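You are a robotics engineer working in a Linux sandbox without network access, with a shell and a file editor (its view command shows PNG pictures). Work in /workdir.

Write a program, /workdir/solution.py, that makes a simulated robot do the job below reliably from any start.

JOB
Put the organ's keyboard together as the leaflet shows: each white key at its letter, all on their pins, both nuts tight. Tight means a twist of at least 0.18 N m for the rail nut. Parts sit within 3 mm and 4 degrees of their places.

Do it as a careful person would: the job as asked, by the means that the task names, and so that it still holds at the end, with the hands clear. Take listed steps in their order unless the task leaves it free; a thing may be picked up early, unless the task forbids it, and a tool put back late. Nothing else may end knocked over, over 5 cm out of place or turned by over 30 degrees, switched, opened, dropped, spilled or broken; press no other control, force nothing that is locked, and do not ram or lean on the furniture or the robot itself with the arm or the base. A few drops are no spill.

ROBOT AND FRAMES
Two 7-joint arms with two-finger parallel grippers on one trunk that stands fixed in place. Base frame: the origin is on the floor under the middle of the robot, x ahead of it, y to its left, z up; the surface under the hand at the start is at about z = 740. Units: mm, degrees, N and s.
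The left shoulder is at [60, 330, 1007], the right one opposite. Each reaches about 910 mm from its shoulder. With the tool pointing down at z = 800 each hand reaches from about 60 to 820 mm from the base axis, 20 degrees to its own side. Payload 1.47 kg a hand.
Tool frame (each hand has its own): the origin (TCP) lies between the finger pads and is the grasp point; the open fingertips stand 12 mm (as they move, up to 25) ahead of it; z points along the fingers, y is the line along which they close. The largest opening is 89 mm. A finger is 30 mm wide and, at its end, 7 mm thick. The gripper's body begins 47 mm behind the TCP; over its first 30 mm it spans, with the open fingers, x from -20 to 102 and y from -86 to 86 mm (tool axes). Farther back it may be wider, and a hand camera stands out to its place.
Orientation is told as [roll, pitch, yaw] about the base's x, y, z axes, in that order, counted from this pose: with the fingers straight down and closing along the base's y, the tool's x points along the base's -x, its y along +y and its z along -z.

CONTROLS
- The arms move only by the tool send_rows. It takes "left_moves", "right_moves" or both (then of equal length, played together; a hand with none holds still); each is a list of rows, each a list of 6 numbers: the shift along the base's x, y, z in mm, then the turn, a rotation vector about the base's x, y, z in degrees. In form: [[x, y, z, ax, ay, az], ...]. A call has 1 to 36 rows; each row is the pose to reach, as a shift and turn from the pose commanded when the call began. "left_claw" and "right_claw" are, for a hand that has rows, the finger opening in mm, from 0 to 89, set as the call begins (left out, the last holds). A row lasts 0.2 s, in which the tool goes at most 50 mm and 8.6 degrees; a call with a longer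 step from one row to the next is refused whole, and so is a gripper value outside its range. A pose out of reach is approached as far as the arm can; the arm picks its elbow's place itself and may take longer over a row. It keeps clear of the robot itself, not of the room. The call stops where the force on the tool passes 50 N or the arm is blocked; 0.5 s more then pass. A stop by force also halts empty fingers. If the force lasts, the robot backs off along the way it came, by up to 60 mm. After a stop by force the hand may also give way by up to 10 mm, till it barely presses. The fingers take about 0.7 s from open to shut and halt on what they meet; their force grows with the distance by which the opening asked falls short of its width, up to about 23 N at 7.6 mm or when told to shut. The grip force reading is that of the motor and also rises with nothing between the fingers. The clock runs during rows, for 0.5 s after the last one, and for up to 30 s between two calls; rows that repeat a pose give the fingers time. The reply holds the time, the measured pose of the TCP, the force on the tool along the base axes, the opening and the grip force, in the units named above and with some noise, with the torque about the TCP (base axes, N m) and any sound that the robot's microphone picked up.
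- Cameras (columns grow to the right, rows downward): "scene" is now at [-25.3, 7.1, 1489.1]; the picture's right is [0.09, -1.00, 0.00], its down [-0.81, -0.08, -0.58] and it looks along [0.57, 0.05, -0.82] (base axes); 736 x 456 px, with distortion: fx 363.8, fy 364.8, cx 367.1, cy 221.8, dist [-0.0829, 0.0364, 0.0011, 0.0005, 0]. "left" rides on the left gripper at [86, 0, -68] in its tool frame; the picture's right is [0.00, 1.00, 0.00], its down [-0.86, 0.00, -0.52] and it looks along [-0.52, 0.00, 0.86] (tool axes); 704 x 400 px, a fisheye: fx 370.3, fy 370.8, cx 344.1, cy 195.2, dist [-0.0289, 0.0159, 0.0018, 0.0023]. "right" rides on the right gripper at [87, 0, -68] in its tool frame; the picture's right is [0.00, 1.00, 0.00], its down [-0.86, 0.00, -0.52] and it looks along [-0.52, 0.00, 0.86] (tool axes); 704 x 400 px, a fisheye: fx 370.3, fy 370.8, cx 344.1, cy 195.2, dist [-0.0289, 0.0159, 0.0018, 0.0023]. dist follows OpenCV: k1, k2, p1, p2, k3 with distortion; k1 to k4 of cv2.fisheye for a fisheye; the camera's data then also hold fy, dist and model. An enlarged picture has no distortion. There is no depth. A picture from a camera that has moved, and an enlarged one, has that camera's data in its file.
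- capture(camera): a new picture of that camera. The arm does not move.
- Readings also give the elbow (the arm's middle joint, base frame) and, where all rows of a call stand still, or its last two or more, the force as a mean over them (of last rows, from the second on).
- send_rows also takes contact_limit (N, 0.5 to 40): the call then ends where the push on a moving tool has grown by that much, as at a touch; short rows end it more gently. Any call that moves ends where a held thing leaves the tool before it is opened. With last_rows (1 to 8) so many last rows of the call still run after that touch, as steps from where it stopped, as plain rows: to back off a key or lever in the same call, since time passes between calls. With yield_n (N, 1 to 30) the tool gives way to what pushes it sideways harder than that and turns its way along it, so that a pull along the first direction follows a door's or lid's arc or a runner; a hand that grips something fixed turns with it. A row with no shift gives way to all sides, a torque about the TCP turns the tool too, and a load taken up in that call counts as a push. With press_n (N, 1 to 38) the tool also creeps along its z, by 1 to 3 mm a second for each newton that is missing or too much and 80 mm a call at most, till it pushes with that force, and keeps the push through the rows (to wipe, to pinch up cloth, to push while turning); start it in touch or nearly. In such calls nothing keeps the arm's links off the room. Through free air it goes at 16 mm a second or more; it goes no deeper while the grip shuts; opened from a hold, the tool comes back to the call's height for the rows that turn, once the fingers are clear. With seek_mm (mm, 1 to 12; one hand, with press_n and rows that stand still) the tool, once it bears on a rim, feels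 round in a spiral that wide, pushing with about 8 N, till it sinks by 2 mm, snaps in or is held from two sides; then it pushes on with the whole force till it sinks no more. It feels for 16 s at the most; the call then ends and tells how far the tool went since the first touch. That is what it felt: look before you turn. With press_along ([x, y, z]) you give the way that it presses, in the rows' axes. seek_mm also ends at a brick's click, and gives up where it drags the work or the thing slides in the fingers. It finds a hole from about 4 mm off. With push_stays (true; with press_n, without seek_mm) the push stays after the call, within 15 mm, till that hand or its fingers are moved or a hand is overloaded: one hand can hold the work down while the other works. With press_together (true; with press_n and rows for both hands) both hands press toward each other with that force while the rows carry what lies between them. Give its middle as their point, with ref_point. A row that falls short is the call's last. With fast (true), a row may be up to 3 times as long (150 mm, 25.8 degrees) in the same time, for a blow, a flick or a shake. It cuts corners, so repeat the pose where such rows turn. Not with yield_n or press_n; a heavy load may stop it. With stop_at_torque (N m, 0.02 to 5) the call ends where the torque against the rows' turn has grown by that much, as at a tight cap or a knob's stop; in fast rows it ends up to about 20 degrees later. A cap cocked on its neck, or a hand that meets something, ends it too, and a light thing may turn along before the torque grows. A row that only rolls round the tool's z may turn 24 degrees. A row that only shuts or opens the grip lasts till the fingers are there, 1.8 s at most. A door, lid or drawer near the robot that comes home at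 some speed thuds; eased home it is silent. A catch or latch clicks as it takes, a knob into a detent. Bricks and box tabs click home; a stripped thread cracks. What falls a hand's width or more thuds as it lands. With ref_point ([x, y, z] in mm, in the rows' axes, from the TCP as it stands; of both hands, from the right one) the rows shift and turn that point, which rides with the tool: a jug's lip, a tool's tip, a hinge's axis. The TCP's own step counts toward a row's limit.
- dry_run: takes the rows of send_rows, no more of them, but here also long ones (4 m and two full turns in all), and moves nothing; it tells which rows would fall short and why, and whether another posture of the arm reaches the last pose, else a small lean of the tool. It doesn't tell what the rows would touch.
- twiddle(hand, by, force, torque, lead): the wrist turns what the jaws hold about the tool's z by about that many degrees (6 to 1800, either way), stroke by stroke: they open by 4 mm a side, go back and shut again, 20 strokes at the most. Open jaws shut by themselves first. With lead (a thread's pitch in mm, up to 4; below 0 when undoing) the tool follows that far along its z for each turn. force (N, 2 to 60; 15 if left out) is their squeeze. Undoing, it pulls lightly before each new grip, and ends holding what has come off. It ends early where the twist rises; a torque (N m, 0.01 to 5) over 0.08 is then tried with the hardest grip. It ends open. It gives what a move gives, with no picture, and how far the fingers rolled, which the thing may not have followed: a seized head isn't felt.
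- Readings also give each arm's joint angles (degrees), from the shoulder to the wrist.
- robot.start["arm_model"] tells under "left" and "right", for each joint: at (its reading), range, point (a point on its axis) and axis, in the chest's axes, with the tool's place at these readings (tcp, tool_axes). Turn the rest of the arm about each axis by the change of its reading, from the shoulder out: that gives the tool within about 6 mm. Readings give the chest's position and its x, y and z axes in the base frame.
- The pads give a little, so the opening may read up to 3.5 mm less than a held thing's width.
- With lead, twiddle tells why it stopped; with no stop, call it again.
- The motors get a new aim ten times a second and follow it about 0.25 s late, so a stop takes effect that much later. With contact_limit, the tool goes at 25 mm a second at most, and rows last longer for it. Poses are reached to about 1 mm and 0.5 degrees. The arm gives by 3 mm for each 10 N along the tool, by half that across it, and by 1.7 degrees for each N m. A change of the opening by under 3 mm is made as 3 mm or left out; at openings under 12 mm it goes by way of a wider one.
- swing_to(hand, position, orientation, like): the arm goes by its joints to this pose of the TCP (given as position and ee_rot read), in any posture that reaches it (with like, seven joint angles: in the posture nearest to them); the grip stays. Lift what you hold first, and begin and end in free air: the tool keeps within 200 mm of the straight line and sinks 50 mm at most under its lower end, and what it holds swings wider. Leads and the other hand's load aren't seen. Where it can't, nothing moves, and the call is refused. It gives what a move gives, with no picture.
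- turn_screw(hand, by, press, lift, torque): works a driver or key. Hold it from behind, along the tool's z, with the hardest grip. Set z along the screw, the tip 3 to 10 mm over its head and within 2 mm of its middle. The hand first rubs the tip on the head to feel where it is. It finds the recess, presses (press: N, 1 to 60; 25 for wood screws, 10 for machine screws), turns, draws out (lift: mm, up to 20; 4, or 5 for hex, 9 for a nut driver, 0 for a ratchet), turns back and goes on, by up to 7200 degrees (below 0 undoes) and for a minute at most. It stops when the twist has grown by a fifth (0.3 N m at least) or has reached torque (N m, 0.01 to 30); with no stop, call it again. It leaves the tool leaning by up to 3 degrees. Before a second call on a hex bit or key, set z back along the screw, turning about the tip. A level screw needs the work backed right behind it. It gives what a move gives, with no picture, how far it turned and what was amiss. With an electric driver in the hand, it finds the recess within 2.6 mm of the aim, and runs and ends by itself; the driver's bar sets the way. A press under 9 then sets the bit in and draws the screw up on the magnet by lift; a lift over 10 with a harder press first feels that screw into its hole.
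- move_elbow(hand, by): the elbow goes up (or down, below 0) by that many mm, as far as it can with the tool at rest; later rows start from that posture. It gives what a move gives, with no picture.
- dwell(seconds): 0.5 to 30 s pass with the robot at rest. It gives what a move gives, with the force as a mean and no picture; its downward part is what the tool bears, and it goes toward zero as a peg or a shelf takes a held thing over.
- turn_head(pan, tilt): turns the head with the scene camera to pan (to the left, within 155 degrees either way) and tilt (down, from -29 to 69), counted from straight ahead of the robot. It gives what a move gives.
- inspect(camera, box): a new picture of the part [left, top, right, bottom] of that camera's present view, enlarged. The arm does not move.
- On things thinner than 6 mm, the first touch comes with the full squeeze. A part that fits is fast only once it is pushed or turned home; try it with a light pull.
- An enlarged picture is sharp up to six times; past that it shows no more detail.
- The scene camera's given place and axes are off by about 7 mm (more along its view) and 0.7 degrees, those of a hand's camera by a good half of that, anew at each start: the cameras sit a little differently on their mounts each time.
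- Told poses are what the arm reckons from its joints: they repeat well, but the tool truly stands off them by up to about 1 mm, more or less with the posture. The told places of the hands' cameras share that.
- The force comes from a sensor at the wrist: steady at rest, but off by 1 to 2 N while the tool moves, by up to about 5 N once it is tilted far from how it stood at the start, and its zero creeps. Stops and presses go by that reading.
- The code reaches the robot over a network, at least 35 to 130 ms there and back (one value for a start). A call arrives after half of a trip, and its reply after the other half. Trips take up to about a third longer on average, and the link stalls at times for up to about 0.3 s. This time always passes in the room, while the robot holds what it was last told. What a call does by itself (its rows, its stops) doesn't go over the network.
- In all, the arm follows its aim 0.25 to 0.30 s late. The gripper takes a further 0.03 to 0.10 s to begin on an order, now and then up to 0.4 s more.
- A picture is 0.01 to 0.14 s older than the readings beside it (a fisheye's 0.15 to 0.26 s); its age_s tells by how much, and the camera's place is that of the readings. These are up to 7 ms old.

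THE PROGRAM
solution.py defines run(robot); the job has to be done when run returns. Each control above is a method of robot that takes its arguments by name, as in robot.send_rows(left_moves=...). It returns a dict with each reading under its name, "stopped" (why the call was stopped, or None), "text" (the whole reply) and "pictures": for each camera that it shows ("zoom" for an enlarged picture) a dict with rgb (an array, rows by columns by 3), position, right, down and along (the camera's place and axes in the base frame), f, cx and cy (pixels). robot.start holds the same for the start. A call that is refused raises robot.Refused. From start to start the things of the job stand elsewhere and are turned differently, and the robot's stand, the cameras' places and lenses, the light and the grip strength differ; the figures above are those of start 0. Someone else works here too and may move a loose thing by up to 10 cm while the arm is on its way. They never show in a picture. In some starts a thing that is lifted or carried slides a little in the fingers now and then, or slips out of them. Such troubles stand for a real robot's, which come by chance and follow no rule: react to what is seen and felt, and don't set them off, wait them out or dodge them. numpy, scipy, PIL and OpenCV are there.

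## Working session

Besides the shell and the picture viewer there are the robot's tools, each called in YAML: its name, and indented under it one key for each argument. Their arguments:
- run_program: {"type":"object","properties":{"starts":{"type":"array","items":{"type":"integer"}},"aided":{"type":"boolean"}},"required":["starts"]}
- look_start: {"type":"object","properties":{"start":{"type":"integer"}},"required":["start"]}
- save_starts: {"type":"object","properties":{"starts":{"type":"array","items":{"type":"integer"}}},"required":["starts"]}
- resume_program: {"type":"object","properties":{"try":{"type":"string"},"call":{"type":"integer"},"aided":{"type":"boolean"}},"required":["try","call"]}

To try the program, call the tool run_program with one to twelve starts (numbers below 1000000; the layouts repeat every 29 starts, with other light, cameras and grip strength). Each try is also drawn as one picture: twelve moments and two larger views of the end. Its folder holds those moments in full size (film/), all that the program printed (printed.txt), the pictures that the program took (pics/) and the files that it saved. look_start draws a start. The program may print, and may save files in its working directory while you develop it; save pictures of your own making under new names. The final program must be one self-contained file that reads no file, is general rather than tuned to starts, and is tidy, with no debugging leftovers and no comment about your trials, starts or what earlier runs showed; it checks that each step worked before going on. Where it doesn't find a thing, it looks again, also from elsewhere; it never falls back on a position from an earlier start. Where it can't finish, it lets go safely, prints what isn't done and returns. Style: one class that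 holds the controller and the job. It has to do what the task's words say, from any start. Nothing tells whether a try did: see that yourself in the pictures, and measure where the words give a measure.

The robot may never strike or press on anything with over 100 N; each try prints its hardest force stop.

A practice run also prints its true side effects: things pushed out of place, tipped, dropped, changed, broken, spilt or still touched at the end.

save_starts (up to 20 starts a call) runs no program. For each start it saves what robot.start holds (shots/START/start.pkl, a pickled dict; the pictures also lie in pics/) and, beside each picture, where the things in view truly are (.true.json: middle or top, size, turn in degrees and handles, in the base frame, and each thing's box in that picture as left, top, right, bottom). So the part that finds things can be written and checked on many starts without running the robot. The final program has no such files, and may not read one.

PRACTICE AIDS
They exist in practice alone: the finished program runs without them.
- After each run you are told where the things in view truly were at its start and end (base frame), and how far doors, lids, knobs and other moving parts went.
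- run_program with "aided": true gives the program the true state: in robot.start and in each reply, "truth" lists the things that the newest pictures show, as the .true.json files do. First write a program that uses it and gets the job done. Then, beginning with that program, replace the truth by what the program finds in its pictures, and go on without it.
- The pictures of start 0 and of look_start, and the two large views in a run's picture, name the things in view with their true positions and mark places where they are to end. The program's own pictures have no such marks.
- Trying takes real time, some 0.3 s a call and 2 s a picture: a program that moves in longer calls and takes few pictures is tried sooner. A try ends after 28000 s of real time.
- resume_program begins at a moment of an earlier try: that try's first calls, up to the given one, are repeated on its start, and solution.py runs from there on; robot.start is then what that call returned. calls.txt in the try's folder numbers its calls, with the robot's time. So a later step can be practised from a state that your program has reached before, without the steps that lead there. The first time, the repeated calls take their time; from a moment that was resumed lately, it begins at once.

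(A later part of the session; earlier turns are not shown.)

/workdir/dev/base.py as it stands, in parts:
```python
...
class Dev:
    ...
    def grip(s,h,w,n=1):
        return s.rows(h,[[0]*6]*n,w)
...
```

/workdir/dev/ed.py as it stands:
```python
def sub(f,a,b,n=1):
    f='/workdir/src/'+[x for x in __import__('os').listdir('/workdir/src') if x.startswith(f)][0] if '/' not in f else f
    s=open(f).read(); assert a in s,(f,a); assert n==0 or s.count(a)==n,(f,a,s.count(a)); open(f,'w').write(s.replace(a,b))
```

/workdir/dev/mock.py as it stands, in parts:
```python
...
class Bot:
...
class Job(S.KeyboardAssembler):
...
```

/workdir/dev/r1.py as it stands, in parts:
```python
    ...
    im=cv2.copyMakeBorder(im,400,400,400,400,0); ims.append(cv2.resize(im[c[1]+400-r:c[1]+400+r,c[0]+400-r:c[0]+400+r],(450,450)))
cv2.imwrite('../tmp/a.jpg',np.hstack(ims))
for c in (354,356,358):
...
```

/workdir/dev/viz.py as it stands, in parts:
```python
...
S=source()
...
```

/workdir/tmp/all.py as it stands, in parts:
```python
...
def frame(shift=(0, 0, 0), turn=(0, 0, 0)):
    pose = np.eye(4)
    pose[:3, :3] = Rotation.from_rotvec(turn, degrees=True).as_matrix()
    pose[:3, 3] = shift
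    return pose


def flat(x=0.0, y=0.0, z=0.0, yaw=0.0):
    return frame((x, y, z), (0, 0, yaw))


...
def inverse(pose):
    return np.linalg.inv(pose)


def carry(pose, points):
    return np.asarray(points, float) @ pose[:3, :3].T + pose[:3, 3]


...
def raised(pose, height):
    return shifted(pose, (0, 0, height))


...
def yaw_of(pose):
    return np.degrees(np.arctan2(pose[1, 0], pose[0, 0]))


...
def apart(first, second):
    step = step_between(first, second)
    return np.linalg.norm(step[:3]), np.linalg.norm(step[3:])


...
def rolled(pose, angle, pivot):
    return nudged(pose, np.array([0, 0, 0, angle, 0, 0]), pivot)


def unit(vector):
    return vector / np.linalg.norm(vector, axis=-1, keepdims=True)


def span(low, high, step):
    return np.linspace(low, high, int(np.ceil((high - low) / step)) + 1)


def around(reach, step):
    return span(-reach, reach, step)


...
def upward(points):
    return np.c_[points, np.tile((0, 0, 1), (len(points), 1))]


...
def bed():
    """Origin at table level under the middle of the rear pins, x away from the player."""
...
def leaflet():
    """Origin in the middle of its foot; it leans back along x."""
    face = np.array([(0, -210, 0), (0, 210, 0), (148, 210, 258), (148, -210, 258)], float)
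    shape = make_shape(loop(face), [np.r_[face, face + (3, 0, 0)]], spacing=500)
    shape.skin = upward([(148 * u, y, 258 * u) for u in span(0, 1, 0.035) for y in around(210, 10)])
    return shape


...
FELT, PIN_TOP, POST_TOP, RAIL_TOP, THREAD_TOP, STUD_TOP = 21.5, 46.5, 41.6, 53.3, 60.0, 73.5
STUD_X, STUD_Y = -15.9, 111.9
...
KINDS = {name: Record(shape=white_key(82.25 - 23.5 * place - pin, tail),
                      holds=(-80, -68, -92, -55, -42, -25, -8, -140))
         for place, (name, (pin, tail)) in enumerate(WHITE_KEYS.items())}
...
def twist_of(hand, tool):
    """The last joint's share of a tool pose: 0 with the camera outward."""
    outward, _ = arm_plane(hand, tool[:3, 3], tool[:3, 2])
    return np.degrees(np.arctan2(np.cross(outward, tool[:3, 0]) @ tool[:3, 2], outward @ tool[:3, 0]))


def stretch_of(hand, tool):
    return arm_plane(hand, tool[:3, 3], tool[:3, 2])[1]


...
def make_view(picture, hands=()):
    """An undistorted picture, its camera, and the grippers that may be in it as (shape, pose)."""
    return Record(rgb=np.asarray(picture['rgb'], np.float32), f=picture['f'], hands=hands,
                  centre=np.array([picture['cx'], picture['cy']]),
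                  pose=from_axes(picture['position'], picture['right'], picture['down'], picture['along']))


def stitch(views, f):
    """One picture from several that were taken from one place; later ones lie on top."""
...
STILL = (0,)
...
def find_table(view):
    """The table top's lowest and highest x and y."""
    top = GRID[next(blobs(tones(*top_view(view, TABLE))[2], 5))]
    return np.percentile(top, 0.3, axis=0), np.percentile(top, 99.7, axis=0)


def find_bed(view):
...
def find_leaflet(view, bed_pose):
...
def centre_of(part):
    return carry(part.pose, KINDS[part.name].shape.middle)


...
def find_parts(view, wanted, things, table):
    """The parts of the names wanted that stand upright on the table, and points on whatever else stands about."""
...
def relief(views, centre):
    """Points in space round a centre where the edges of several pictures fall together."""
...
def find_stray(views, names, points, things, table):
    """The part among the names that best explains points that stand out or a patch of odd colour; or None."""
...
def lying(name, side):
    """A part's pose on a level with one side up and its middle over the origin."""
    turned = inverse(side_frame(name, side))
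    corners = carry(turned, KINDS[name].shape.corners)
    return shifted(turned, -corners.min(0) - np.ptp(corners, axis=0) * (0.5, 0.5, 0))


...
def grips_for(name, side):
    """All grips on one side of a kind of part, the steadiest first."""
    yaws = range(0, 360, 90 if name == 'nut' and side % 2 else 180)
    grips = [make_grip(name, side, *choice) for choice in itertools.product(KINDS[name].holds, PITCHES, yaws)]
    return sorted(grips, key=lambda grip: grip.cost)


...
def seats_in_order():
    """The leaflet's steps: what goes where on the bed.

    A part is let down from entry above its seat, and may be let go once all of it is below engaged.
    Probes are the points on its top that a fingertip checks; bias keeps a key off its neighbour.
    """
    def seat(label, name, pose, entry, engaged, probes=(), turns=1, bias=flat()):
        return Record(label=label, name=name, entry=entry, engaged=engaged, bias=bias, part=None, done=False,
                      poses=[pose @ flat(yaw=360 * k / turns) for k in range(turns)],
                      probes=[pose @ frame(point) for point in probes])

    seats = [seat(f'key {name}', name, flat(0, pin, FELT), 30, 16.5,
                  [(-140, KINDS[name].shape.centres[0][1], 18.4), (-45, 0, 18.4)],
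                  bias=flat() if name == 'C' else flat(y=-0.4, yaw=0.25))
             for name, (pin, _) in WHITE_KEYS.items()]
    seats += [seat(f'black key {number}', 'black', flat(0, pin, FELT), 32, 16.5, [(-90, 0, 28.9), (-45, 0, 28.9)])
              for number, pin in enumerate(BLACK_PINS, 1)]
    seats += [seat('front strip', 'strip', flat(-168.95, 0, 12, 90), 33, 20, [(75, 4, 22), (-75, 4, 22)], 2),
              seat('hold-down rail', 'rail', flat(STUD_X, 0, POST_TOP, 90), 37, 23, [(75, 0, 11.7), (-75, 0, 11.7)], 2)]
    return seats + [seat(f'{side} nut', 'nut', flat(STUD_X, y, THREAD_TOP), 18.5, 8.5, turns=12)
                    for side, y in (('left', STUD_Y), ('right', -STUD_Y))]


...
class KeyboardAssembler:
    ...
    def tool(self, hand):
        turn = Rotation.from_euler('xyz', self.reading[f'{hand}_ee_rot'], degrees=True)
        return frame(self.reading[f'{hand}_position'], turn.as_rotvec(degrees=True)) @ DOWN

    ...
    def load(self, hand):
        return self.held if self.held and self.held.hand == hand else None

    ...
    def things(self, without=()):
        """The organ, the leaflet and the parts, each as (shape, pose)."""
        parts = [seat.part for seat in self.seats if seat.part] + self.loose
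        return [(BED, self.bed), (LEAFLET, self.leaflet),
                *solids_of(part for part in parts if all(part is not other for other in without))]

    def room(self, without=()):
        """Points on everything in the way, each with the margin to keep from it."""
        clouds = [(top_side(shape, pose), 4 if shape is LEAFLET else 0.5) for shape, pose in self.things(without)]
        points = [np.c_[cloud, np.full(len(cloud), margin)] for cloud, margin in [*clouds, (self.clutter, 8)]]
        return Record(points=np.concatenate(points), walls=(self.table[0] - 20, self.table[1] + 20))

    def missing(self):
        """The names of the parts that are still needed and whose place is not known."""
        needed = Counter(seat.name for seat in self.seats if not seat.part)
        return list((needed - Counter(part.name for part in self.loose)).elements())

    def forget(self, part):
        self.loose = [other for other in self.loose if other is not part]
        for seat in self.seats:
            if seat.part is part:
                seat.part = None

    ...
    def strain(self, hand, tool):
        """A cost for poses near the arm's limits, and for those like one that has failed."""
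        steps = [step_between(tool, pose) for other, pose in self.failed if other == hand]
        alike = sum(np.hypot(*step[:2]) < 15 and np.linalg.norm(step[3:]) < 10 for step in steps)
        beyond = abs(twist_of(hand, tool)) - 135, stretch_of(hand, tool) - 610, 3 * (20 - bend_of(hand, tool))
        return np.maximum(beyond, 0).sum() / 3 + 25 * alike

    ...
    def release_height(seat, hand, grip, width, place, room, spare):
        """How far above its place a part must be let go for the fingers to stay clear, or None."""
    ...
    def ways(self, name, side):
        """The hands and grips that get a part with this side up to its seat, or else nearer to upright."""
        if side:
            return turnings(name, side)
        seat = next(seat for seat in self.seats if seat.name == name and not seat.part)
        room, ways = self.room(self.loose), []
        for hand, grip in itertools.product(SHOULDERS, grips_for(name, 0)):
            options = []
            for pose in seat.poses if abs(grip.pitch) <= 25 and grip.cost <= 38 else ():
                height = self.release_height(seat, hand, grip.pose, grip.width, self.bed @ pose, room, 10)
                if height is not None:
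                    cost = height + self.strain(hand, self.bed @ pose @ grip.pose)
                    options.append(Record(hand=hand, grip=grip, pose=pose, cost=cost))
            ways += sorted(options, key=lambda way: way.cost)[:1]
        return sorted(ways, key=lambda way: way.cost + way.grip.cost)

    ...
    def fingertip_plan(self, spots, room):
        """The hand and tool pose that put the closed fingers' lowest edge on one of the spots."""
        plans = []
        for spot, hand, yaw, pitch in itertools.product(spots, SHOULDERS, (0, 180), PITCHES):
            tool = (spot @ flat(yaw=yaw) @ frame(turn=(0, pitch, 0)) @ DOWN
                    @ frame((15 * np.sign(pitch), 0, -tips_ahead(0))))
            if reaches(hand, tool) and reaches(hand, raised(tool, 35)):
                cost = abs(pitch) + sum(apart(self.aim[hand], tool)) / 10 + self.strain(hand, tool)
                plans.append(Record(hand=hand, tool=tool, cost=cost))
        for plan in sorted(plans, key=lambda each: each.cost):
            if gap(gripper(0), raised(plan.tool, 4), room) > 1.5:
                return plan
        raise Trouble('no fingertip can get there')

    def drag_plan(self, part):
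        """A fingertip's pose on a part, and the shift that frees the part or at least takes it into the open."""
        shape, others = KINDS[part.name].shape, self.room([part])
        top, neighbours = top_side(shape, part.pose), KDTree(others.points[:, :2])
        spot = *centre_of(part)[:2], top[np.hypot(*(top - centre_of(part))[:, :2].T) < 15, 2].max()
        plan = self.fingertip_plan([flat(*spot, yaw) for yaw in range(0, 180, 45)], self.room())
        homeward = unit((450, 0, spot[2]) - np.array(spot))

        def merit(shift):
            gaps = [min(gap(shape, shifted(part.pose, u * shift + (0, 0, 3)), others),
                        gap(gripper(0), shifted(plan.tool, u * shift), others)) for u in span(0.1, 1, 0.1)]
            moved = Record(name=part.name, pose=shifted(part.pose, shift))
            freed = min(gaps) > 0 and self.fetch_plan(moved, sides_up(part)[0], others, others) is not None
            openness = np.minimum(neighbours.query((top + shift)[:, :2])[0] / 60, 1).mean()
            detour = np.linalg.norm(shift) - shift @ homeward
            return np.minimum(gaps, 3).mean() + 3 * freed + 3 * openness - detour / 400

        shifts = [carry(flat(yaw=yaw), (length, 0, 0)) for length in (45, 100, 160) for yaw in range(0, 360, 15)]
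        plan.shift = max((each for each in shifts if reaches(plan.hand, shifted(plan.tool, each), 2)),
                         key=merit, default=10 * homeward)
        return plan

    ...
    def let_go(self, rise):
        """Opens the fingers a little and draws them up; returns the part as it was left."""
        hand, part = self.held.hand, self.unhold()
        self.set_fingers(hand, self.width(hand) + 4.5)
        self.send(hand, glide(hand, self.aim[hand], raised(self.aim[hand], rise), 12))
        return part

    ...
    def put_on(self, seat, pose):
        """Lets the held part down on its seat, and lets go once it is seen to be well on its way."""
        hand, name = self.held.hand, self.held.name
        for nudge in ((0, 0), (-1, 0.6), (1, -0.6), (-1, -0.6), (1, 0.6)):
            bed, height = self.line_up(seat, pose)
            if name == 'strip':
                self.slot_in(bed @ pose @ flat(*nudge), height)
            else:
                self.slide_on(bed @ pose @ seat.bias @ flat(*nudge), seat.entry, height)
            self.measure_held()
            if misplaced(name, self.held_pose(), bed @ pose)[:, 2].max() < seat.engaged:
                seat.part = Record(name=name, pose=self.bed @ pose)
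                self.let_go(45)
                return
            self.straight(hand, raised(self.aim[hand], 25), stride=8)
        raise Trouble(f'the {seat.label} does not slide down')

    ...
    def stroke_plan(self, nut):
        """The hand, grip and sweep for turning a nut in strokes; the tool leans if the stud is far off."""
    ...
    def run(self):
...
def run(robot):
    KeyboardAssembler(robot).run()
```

View /workdir/runs/036_start20/film.png

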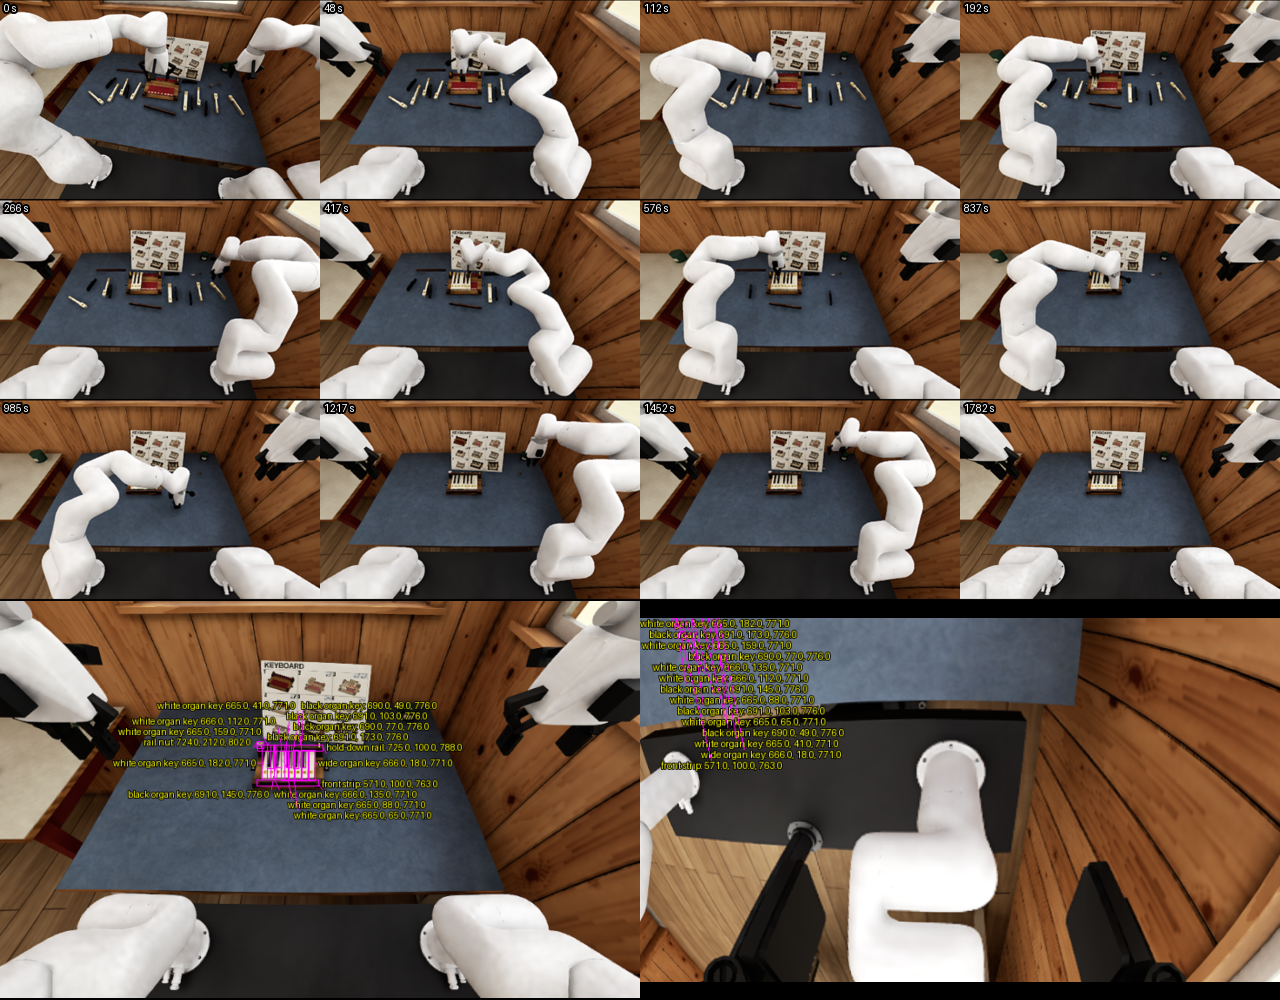

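```bash
cd /workdir; cp solution.py tmp/solution_036.py; ls runs/036_start20 runs/036_start20/film; ls runs/036_start20/pics | wc -l; ls runs/036_start20/pics | tail -130 | grep png | tr '\n' ' '; cat dev/mock.py | sed -n '12,80p'
```

```text
runs/036_start20:
calls.txt
film
film.png
pics
printed.txt
solution.py

runs/036_start20/film:
00_0s.png
01_48s.png
02_112s.png
03_192s.png
04_266s.png
05_417s.png
06_576s.png
07_837s.png
08_985s.png
09_1217s.png
10_1452s.png
11_1782s.png
334
562_zoom.png 566_zoom.png 570_zoom.png 657_zoom.png 662_zoom.png 666_zoom.png 668_zoom.png 670_zoom.png 672_zoom.png 674_zoom.png 676_zoom.png 678_zoom.png 680_zoom.png 683_zoom.png 685_zoom.png 687_zoom.png 689_zoom.png 691_zoom.png 693_zoom.png 695_zoom.png 697_zoom.png 700_zoom.png 702_zoom.png 704_zoom.png 706_zoom.png 708_zoom.png 710_zoom.png 712_zoom.png 714_zoom.png 717_zoom.png 719_zoom.png 721_zoom.png 723_zoom.png 725_zoom.png 727_zoom.png 729_zoom.png 731_zoom.png 733_zoom.png 735_zoom.png 737_zoom.png 740_zoom.png 742_zoom.png 744_zoom.png 746_zoom.png 748_zoom.png 750_zoom.png 752_zoom.png 754_zoom.png 756_zoom.png 759_zoom.png 761_zoom.png 763_zoom.png 765_zoom.png 767_zoom.png 769_zoom.png 771_zoom.png 773_zoom.png 775_zoom.png 777_zoom.png 779_zoom.png 781_zoom.png 784_zoom.png 786_zoom.png 788_zoom.png 790_zoom.png         return r
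    def send_rows(s,**k):
        h='left' if 'left_moves' in k else 'right'; rows=np.array(k[h+'_moves']); s.n+=1; assert np.isfinite(rows).all() and 0<len(rows)<=36
        P=[S.frame(r[:3])@S.frame(s.T[h][:3,3],r[3:])@S.frame(-s.T[h][:3,3])@s.T[h] for r in rows]
        for a,b in zip([s.T[h]]+P,P):
            d,g=S.apart(a,b); assert d<50 and g<8.6,(d,g)
        s.T[h]=P[-1]
        if h+'_claw' in k: s.w[h]=k[h+'_claw'] or s.grab or 0; assert 0<=s.w[h]<=89
        if 'stop_at_torque' in k:
            s.strokes+=1
            if s.strokes%5>=3: s.T[h]=P[2]; return s.read('torque')
        return s.read()
    def swing_to(s,hand,position,orientation,like): s.T[hand]=S.frame(position,R.from_euler('xyz',orientation,degrees=True).as_rotvec(degrees=True))@S.DOWN; return s.read()
class Job(S.KeyboardAssembler):
    def get_bearings(s): pass
    def sight(s,h,p): pass
    def close_up(s,*a): pass
    def bed_in(s,v): return s.bed
    def measure_held(s,*a): s.held.measured=True
    def look_around(s): yield from ()
    def lose(s,p): s.gone=S.Record(name=p.name,pose=S.plainest(p.name,p.pose)); super().lose(p)
    def scan(s,c):
        s.robot.grab=None; s.picture=lambda *a:None; s.look_down_on(np.r_[c[:2],S.TABLE]); p=s.gone; p.pose=S.plainest(p.name,S.raised(p.pose,S.TABLE-S.carry(p.pose,S.KINDS[p.name].shape.corners)[:,2].min())); s.loose.append(p); s.log.append('scan')
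    def grasp(s,h,n,g,t):
        s.robot.grab=g.width; super().grasp(h,n,g,t); s.robot.grab=None
        s.log.append(f'{h[0]}'+(f's{g.side}' if g.side else '')+(f'p{g.pitch}' if g.pitch else '')+(f'h{g.hold}' if g.hold!=S.KINDS[n].holds[0] else ''))
    def height_at(s,spot): super().height_at(spot); return 0
    def tighten(s,n): s.robot.grab=24.5; super().tighten(n); s.robot.grab=None
    def drag(s,p): s.log.append('DRAG'); super().drag(p); s.gone.pose=S.shifted(s.gone.pose,(s.aim[s.last][:3,3]-S.centre_of(p))*(1,1,0))
    def travel(s,h,*a): s.last=h; super().travel(h,*a)
    def complete(s,seat):
        s.log=[]; t=time.time()
        try: super().complete(seat)
        finally: print(f'{seat.name}:'+','.join(s.log)+(f'({time.time()-t:.0f}s)' if time.time()-t>12 else ''),end=' ',flush=True)
def make(run):
    st=pickle.load(open(sorted(glob.glob(f'/workdir/runs/{run}/state_*.pkl'))[0],'rb'))
    job=Job(Bot()); job.__dict__.update({k:st[k] for k in ('table','bed','leaflet','clutter','loose')})
    for p in job.loose: p.pose=S.flat(*p.pose[:2,3],S.TABLE,S.yaw_of(p.pose))
    return job
if __name__=='__main__':
  for run in sys.argv[2:]:
    job=make(run); print('\n==',run,job.missing()); rng=random.Random(run)
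    if sys.argv[1]=='tumble':
        for p in job.loose:
            if rng.random()<.5 or p.name=='nut':
                side=rng.choice((1,3,1,3,2)); p.pose=S.plainest(p.name,S.flat(*S.centre_of(p)[:2],S.TABLE,S.yaw_of(p.pose))@S.lying(p.name,side))
    try: job.run()
    except Exception: print(traceback.format_exc(limit=-3))
```

```bash
cd /workdir; cat dev/mont.py | head -12; python3 - <<'E'
import cv2,numpy as np,json
R='/workdir/runs/036_start20/pics/'
ids=[657,662,666,668,672,674,683,689]
ims=[]
for i in ids:
    im=cv2.imread(f'{R}{i}_zoom.png'); d=json.load(open(f'{R}{i}_zoom.json')); print(i,im.shape,np.round(d['position']),np.round(d['along'],2))
    im=cv2.resize(im,(400,400)); cv2.putText(im,str(i),(5,20),0,.7,(0,255,0),2); ims.append(im)
cv2.imwrite('tmp/a.jpg',np.vstack([np.hstack(ims[:4]),np.hstack(ims[4:])]))
E
sed -n '590,640p' runs/036_start20/calls.txt | awk '{printf "%s:%s:%s ",$1,$2,substr($4,1,4)}'
```

```text
import sys, cv2, numpy as np
def mont(files, cols, out, scale=1.0, crop=None):
    ims=[]
    for f in files:
        im=cv2.imread(f) if isinstance(f,str) else f
        if crop: im=im[crop[1]:crop[3],crop[0]:crop[2]]
        if scale!=1: im=cv2.resize(im,None,fx=scale,fy=scale,interpolation=cv2.INTER_AREA if scale<1 else cv2.INTER_CUBIC)
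        ims.append(im)
    h=max(i.shape[0] for i in ims); w=max(i.shape[1] for i in ims)
    rows=(len(ims)+cols-1)//cols
    M=np.zeros((rows*h,cols*w,3),np.uint8)
    for k,i in enumerate(ims):
657 (704, 704, 3) [ 854. -343.  923.] [-0.39 -0.02 -0.92]
662 (704, 704, 3) [ 856. -364.  897.] [-0.38  0.09 -0.92]
666 (704, 704, 3) [ 738. -114. 1041.] [-0.12 -0.03 -0.99]
668 (704, 704, 3) [ 706. -169. 1040.] [-0.12 -0.03 -0.99]
672 (704, 704, 3) [ 793. -146. 1040.] [-0.12 -0.03 -0.99]
674 (704, 704, 3) [ 799. -180. 1055.] [-0.12 -0.02 -0.99]
683 (704, 704, 3) [ 786. -198. 1070.] [-0.12 -0.02 -0.99]
689 (704, 704, 3) [ 844. -174. 1070.] [-0.12 -0.02 -0.99]
590:1199.4:send 591:1203.0:send 592:1204.0:send 593:1206.1:send 594:1207.2:send 595:1208.6:send 596:1209.9:send 597:1212.1:send 598:1214.3:swin 599:1216.6:swin 600:1218.4:send 601:1218.7:insp 602:1220.7:send 603:1224.7:send 604:1226.0:send 605:1227.6:send 606:1227.7:insp 607:1230.5:send 608:1231.6:dwel 609:1233.3:send 610:1233.4:insp 611:1234.9:send 612:1235.0:insp 613:1236.5:send 614:1236.6:insp 615:1238.1:send 616:1238.2:insp 617:1269.5:send 618:1269.6:insp 619:1271.1:send 620:1271.2:insp 621:1272.7:send 622:1272.8:insp 623:1274.3:send 624:1274.4:insp 625:1305.8:send 626:1306.0:insp 627:1307.5:send 628:1307.6:insp 629:1309.1:send 630:1309.2:insp 631:1310.7:send 632:1310.8:insp 633:1342.3:send 634:1342.5:insp 635:1343.9:send 636:1344.1:insp 637:1345.5:send 638:1345.7:insp 639:1347.2:send 640:1347.3:insp 
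```

View /workdir/tmp/a.jpg

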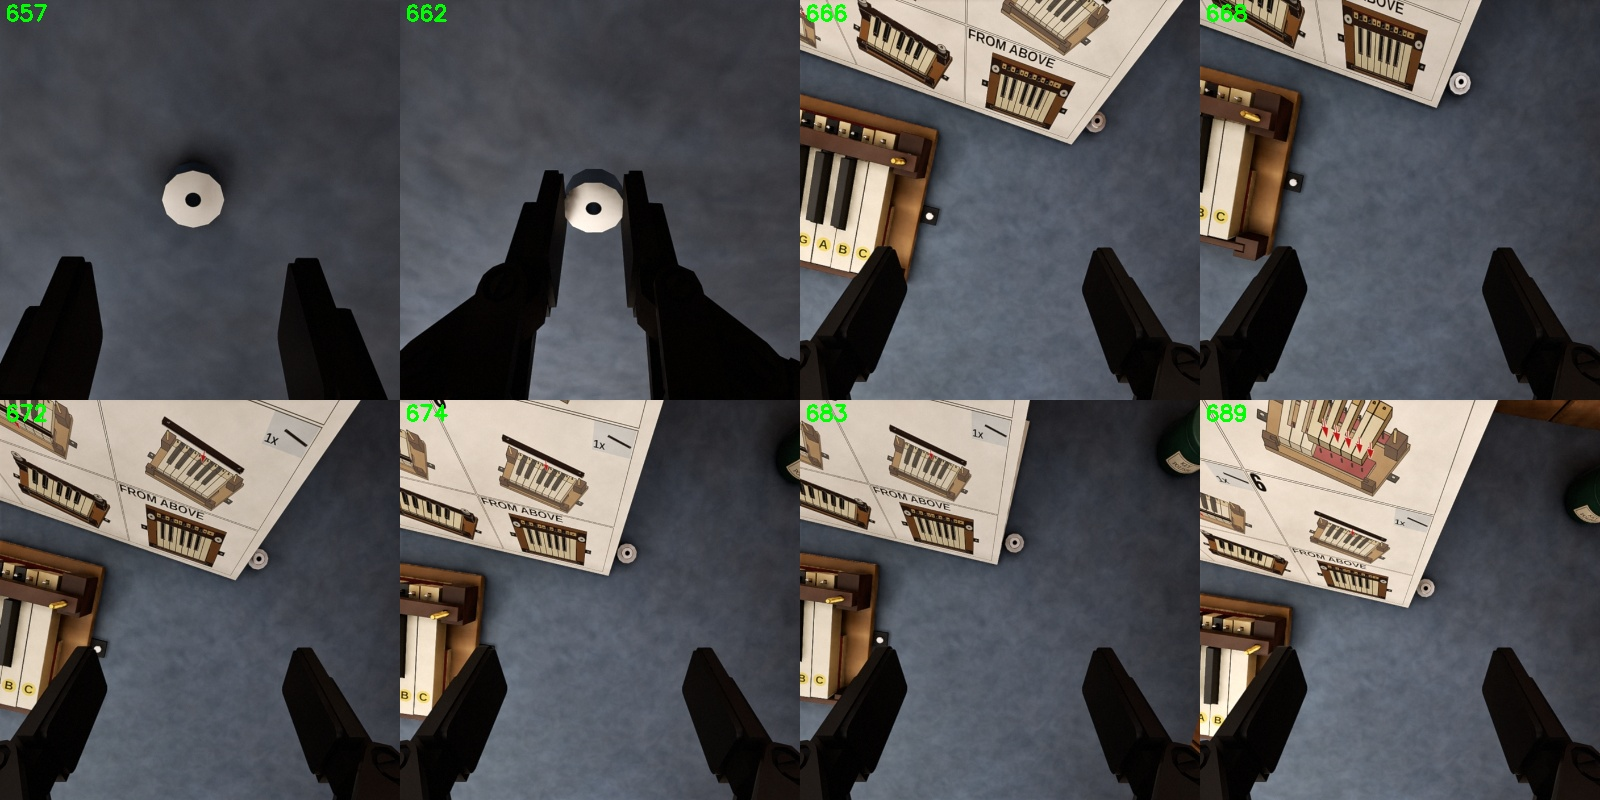

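```bash
cd /workdir/dev; cat > scene.py <<'E'
"rebuilds a job's picture of the room from a final-build run's survey pictures"
from mock import *
import json,os
def pic(run,f):
    d=json.load(open(f[:-4]+'.json')); d['rgb']=cv2.imread(f)[...,::-1]; return d
def rebuilt(run,bed):
    cache=f'/workdir/tmp/scene_{run}.pkl'
    if not os.path.exists(cache):
        fs=sorted(glob.glob(f'/workdir/runs/{run}/pics/*_zoom.png'))[:7]
        view=S.stitch([S.make_view(pic(run,f),[]) for f in fs],1100)
        seen=S.find_bed(view); B=S.flat(*bed,S.TABLE); view.pose=B@S.inverse(seen)@view.pose
        job=Job(Bot()); job.bed=B; job.table,job.leaflet=S.find_table(view),S.find_leaflet(view,B)
        job.loose,job.clutter=S.find_parts(view,job.missing(),job.things(),job.table)
        pickle.dump({k:getattr(job,k) for k in ('table','bed','leaflet','clutter','loose')},open(cache,'wb'))
    job=Job(Bot()); job.__dict__.update(pickle.load(open(cache,'rb')))
    for p in job.loose: p.pose=S.flat(*p.pose[:2,3],S.TABLE,S.yaw_of(p.pose))
    return job
def seat_until(job,label):
    for s in job.seats:
        if s.label==label: return s
        s.part=S.Record(name=s.name,pose=job.bed@s.poses[0]); s.done=True
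        job.forget(next(p for p in job.loose if p.name==s.name))
E
cat > r7.py <<'E'
from scene import *
j=rebuilt('036_start20',(740,100)); print(j.leaflet[:3,3],S.yaw_of(j.leaflet),j.table,j.missing(),len(j.clutter),j.clutter.min(0),j.clutter.max(0))
seat_until(j,'right nut'); j.loose=[]
views=[S.make_view(pic(0,f'/workdir/runs/036_start20/pics/{i}_zoom.png'),[]) for i in (674,676,678,680)]
p=S.find_stray(views,['nut'],S.relief(views,np.array([860,-170,740.])),j.things(),j.table); print(S.centre_of(p),p.pose[2,:3],p.support,S.carry(S.inverse(j.leaflet),S.centre_of(p)))
pickle.dump(p,open('../tmp/nut20.pkl','wb'))
j=rebuilt('036_start22',(790,100)); print(j.leaflet[:3,3],j.missing()); seat=seat_until(j,'hold-down rail')
best=[]
for h in S.SHOULDERS:
    for g in S.grips_for('rail',0):
        for pose in seat.poses:
            t=j.bed@pose@g.pose; best.append((round(max(S.stretch_of(h,t),S.stretch_of(h,S.raised(t,57)))),h,g.hold,g.pitch,round(S.twist_of(h,t))))
print(sorted(set(best))[:8])
j.loose=[p for p in j.loose if p.name!='rail']; seat.part=S.Record(name='rail',pose=j.bed@seat.poses[0])
for s in j.seats[-2:]:
    print(s.label,len(j.ways('nut',0))); s.part=S.Record(name='nut',pose=j.bed@s.poses[0])
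    try: q=j.stroke_plan(s.part); print(q.hand,q.sweep,q.cost,np.degrees(np.arccos(-q.grip[2,2])))
    except Exception as e: print(e)
E
python3 r7.py
```

```text
Traceback (most recent call last):
  File "/workdir/dev/r7.py", line 2, in <module>
    j=rebuilt('036_start20',(740,100)); print(j.leaflet[:3,3],S.yaw_of(j.leaflet),j.table,j.missing(),len(j.clutter),j.clutter.min(0),j.clutter.max(0))
                                                                                                                     ~~~~~~~~~~~~~^^^
ValueError: zero-size array to reduction operation minimum which has no identity
```

```bash
cd /workdir/dev; sed -i 's/,j.clutter.min(0),j.clutter.max(0))/)/' r7.py; python3 r7.py
```

```text
[812.82  13.67 743.53] -4.018846543548463 (array([ 198., -537.]), array([981., 744.])) [] 0
[ 828.69 -212.23  755.48] [-0.02  0.03 -1.  ] 0.7020792618105981 [  31.66 -224.19   12.65]
[893.05  72.47 742.74] []
[(639, 'left', -50, -45, -89), (639, 'left', -50, 45, 91), (639, 'left', -25, -45, -90), (639, 'left', -25, 45, 90), (639, 'left', 25, -45, -90), (639, 'left', 25, 45, 90), (639, 'left', 50, -45, -89), (639, 'left', 50, 45, 91)]
left nut 12
left 120 22.466977849745405 15.999999999999972
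right nut 8
right 60 50.010314651019755 24.99999999999999
```

```bash
cd /workdir/dev; python3 - <<'E'
from ed import sub
sub('b_','''    shape.skin = upward([(148 * u, y, 258 * u) for u in span(0, 1, 0.035) for y in around(210, 10)])
''','''    slope = span(0, 1, 0.035)
    shape.skin = upward([(148 * u, y, 258 * u) for u in slope for y in around(210, 10)]
                        + [(148 * u, y, z) for u in slope for y in (-210, 210) for z in np.arange(0, 258 * u, 12)])
''')
sub('e_','''    Probes are the points on its top that a fingertip checks; bias keeps a key off its neighbour.
    """
    def seat(label, name, pose, entry, engaged, probes=(), turns=1, bias=flat()):
        return Record(label=label, name=name, entry=entry, engaged=engaged, bias=bias, part=None, done=False,
                      poses=[pose @ flat(yaw=360 * k / turns) for k in range(turns)],
                      probes=[pose @ frame(point) for point in probes])
''','''    Probes are the spots on its top that a fingertip checks; bias keeps a key off its neighbour.
    The play of the rail's holes lets it go on with a slight roll, which gives the arm more reach.
    """
    def seat(label, name, pose, entry, engaged, probes=(), turns=1, bias=flat(), rolls=STILL):
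        return Record(label=label, name=name, entry=entry, engaged=engaged, bias=bias, rolls=rolls,
                      poses=[pose @ flat(yaw=360 * k / turns) for k in range(turns)],
                      probes=[pose @ flat(*spot) for spot in probes], part=None, done=False)
''')
sub('e_','''              seat('hold-down rail', 'rail', flat(STUD_X, 0, POST_TOP, 90), 37, 23, [(75, 0, 11.7), (-75, 0, 11.7)], 2)]
''','''              seat('hold-down rail', 'rail', flat(STUD_X, 0, POST_TOP, 90), 37, 23,
                   [(70, 0, 11.7, 90), (-70, 0, 11.7, 90)], 2, rolls=(0, 4, -4, 7, -7))]
''')
sub('f_','''            for pose in seat.poses if abs(grip.pitch) <= 25 and grip.cost <= 38 else ():
                height = self.release_height(seat, hand, grip.pose, grip.width, self.bed @ pose, room, 10)
                if height is not None:
                    cost = height + self.strain(hand, self.bed @ pose @ grip.pose)
''','''            for pose, roll in itertools.product(seat.poses if abs(grip.pitch) <= 25 and grip.cost <= 38 else (),
                                                seat.rolls):
                pose = rolled(pose, roll, KINDS[name].shape.middle)
                height = self.release_height(seat, hand, grip.pose, grip.width, self.bed @ pose, room, 10)
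                if height is not None:
                    cost = height + roll ** 2 + self.strain(hand, self.bed @ pose @ grip.pose)
''')
sub('f_','''                seat.part = Record(name=name, pose=self.bed @ pose)
                self.let_go(45)
''','''                seat.part = Record(name=name, pose=self.bed @ flat(*pose[:3, 3], yaw_of(pose)))
                self.let_go(45)
''')
sub('f_','''        """The hand and tool pose that put the closed fingers' lowest edge on one of the spots."""''',
'''        """The hand and tool pose that put the closed fingers' lowest edge on a spot, if possible near the first."""''')
sub('f_','''                plans.append(Record(hand=hand, tool=tool, cost=cost))
''','''                plans.append(Record(hand=hand, tool=tool, cost=cost + 20 * np.sqrt(apart(spots[0], spot)[0])))
''')
sub('f_','''        spot = *centre_of(part)[:2], top[np.hypot(*(top - centre_of(part))[:, :2].T) < 15, 2].max()
        plan = self.fingertip_plan([flat(*spot, yaw) for yaw in range(0, 180, 45)], self.room())
        homeward = unit((450, 0, spot[2]) - np.array(spot))
''','''        points = carry(part.pose, shape.middle + shape.size * np.r_[np.zeros((1, 3)), np.eye(3), -np.eye(3)] / 4)
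        spots = [flat(x, y, top[np.hypot(*(top[:, :2] - (x, y)).T) < 15, 2].max(), yaw)
                 for x, y in dict.fromkeys(map(tuple, points[:, :2].round())) for yaw in range(0, 180, 15)]
        plan = self.fingertip_plan(spots, self.room())
        homeward = unit(((450, 0, 0) - centre_of(part)) * (1, 1, 0))
''')
E
cat > r8.py <<'E'
from scene import *
j=rebuilt('036_start20',(740,100)); seat_until(j,'right nut')
p=pickle.load(open('../tmp/nut20.pkl','rb')); p.pose=S.flat(*S.centre_of(p)[:2],S.TABLE)@S.lying('nut',2); j.loose=[p]
t=time.time(); print(j.plan([p]),time.time()-t)
q=j.drag_plan(p); print(q.hand,q.tool[:3,3],q.tool[:3,2],q.tool[:3,0],q.cost,q.shift,time.time()-t)
j=rebuilt('036_start22',(790,100)); seat=seat_until(j,'hold-down rail'); t=time.time()
for w in j.ways('rail',0)[:5]: print(w.hand,w.grip.hold,w.grip.pitch,round(w.cost),w.pose[:3,2],round(S.stretch_of(w.hand,j.bed@w.pose@w.grip.pose)))
print(time.time()-t)
j=rebuilt('036_start20',(740,100)); seat=seat_until(j,'hold-down rail'); t=time.time()
for w in j.ways('rail',0)[:2]: print(w.hand,w.grip.hold,w.grip.pitch,round(w.cost),w.pose[:3,2],round(S.stretch_of(w.hand,j.bed@w.pose@w.grip.pose)))
j=rebuilt('036_start22',(790,100)); j.run()
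E
python3 r8.py
```

```text
None 0.3773932456970215Traceback (most recent call last):
  File "/workdir/dev/r8.py", line 5, in <module>
    q=j.drag_plan(p); print(q.hand,q.tool[:3,3],q.tool[:3,2],q.tool[:3,0],q.cost,q.shift,time.time()-t)
  File "/workdir/tmp/all.py", line 1624, in drag_plan
    plan = self.fingertip_plan(spots, self.room())
  File "/workdir/tmp/all.py", line 1615, in fingertip_plan
    raise Trouble('no fingertip can get there')
RuntimeError: no fingertip can get there
```

```bash
cd /workdir; wc -l src/*; cat dev/r8.py; ls runs | tail -20
```

```text
   95 src/a_geometry.py
  257 src/b_models.py
  168 src/c_vision.py
  201 src/d_finding.py
  200 src/d_strays.py
  148 src/e_plan.py
  882 src/f_job.py
 1951 total
from scene import *
j=rebuilt('036_start20',(740,100)); seat_until(j,'right nut')
p=pickle.load(open('../tmp/nut20.pkl','rb')); p.pose=S.flat(*S.centre_of(p)[:2],S.TABLE)@S.lying('nut',2); j.loose=[p]
t=time.time(); print(j.plan([p]),time.time()-t)
q=j.drag_plan(p); print(q.hand,q.tool[:3,3],q.tool[:3,2],q.tool[:3,0],q.cost,q.shift,time.time()-t)
j=rebuilt('036_start22',(790,100)); seat=seat_until(j,'hold-down rail'); t=time.time()
for w in j.ways('rail',0)[:5]: print(w.hand,w.grip.hold,w.grip.pitch,round(w.cost),w.pose[:3,2],round(S.stretch_of(w.hand,j.bed@w.pose@w.grip.pose)))
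print(time.time()-t)
j=rebuilt('036_start20',(740,100)); seat=seat_until(j,'hold-down rail'); t=time.time()
for w in j.ways('rail',0)[:2]: print(w.hand,w.grip.hold,w.grip.pitch,round(w.cost),w.pose[:3,2],round(S.stretch_of(w.hand,j.bed@w.pose@w.grip.pose)))
j=rebuilt('036_start22',(790,100)); j.run()
035_start70
035_start71
035_start72
035_start73
035_start74
035_start75
035_start76
035_start77
035_start90
035_start91
036_start104
036_start20
036_start21
036_start22
036_start23
036_start24
036_start25
036_start26
036_start27
036_start28
```

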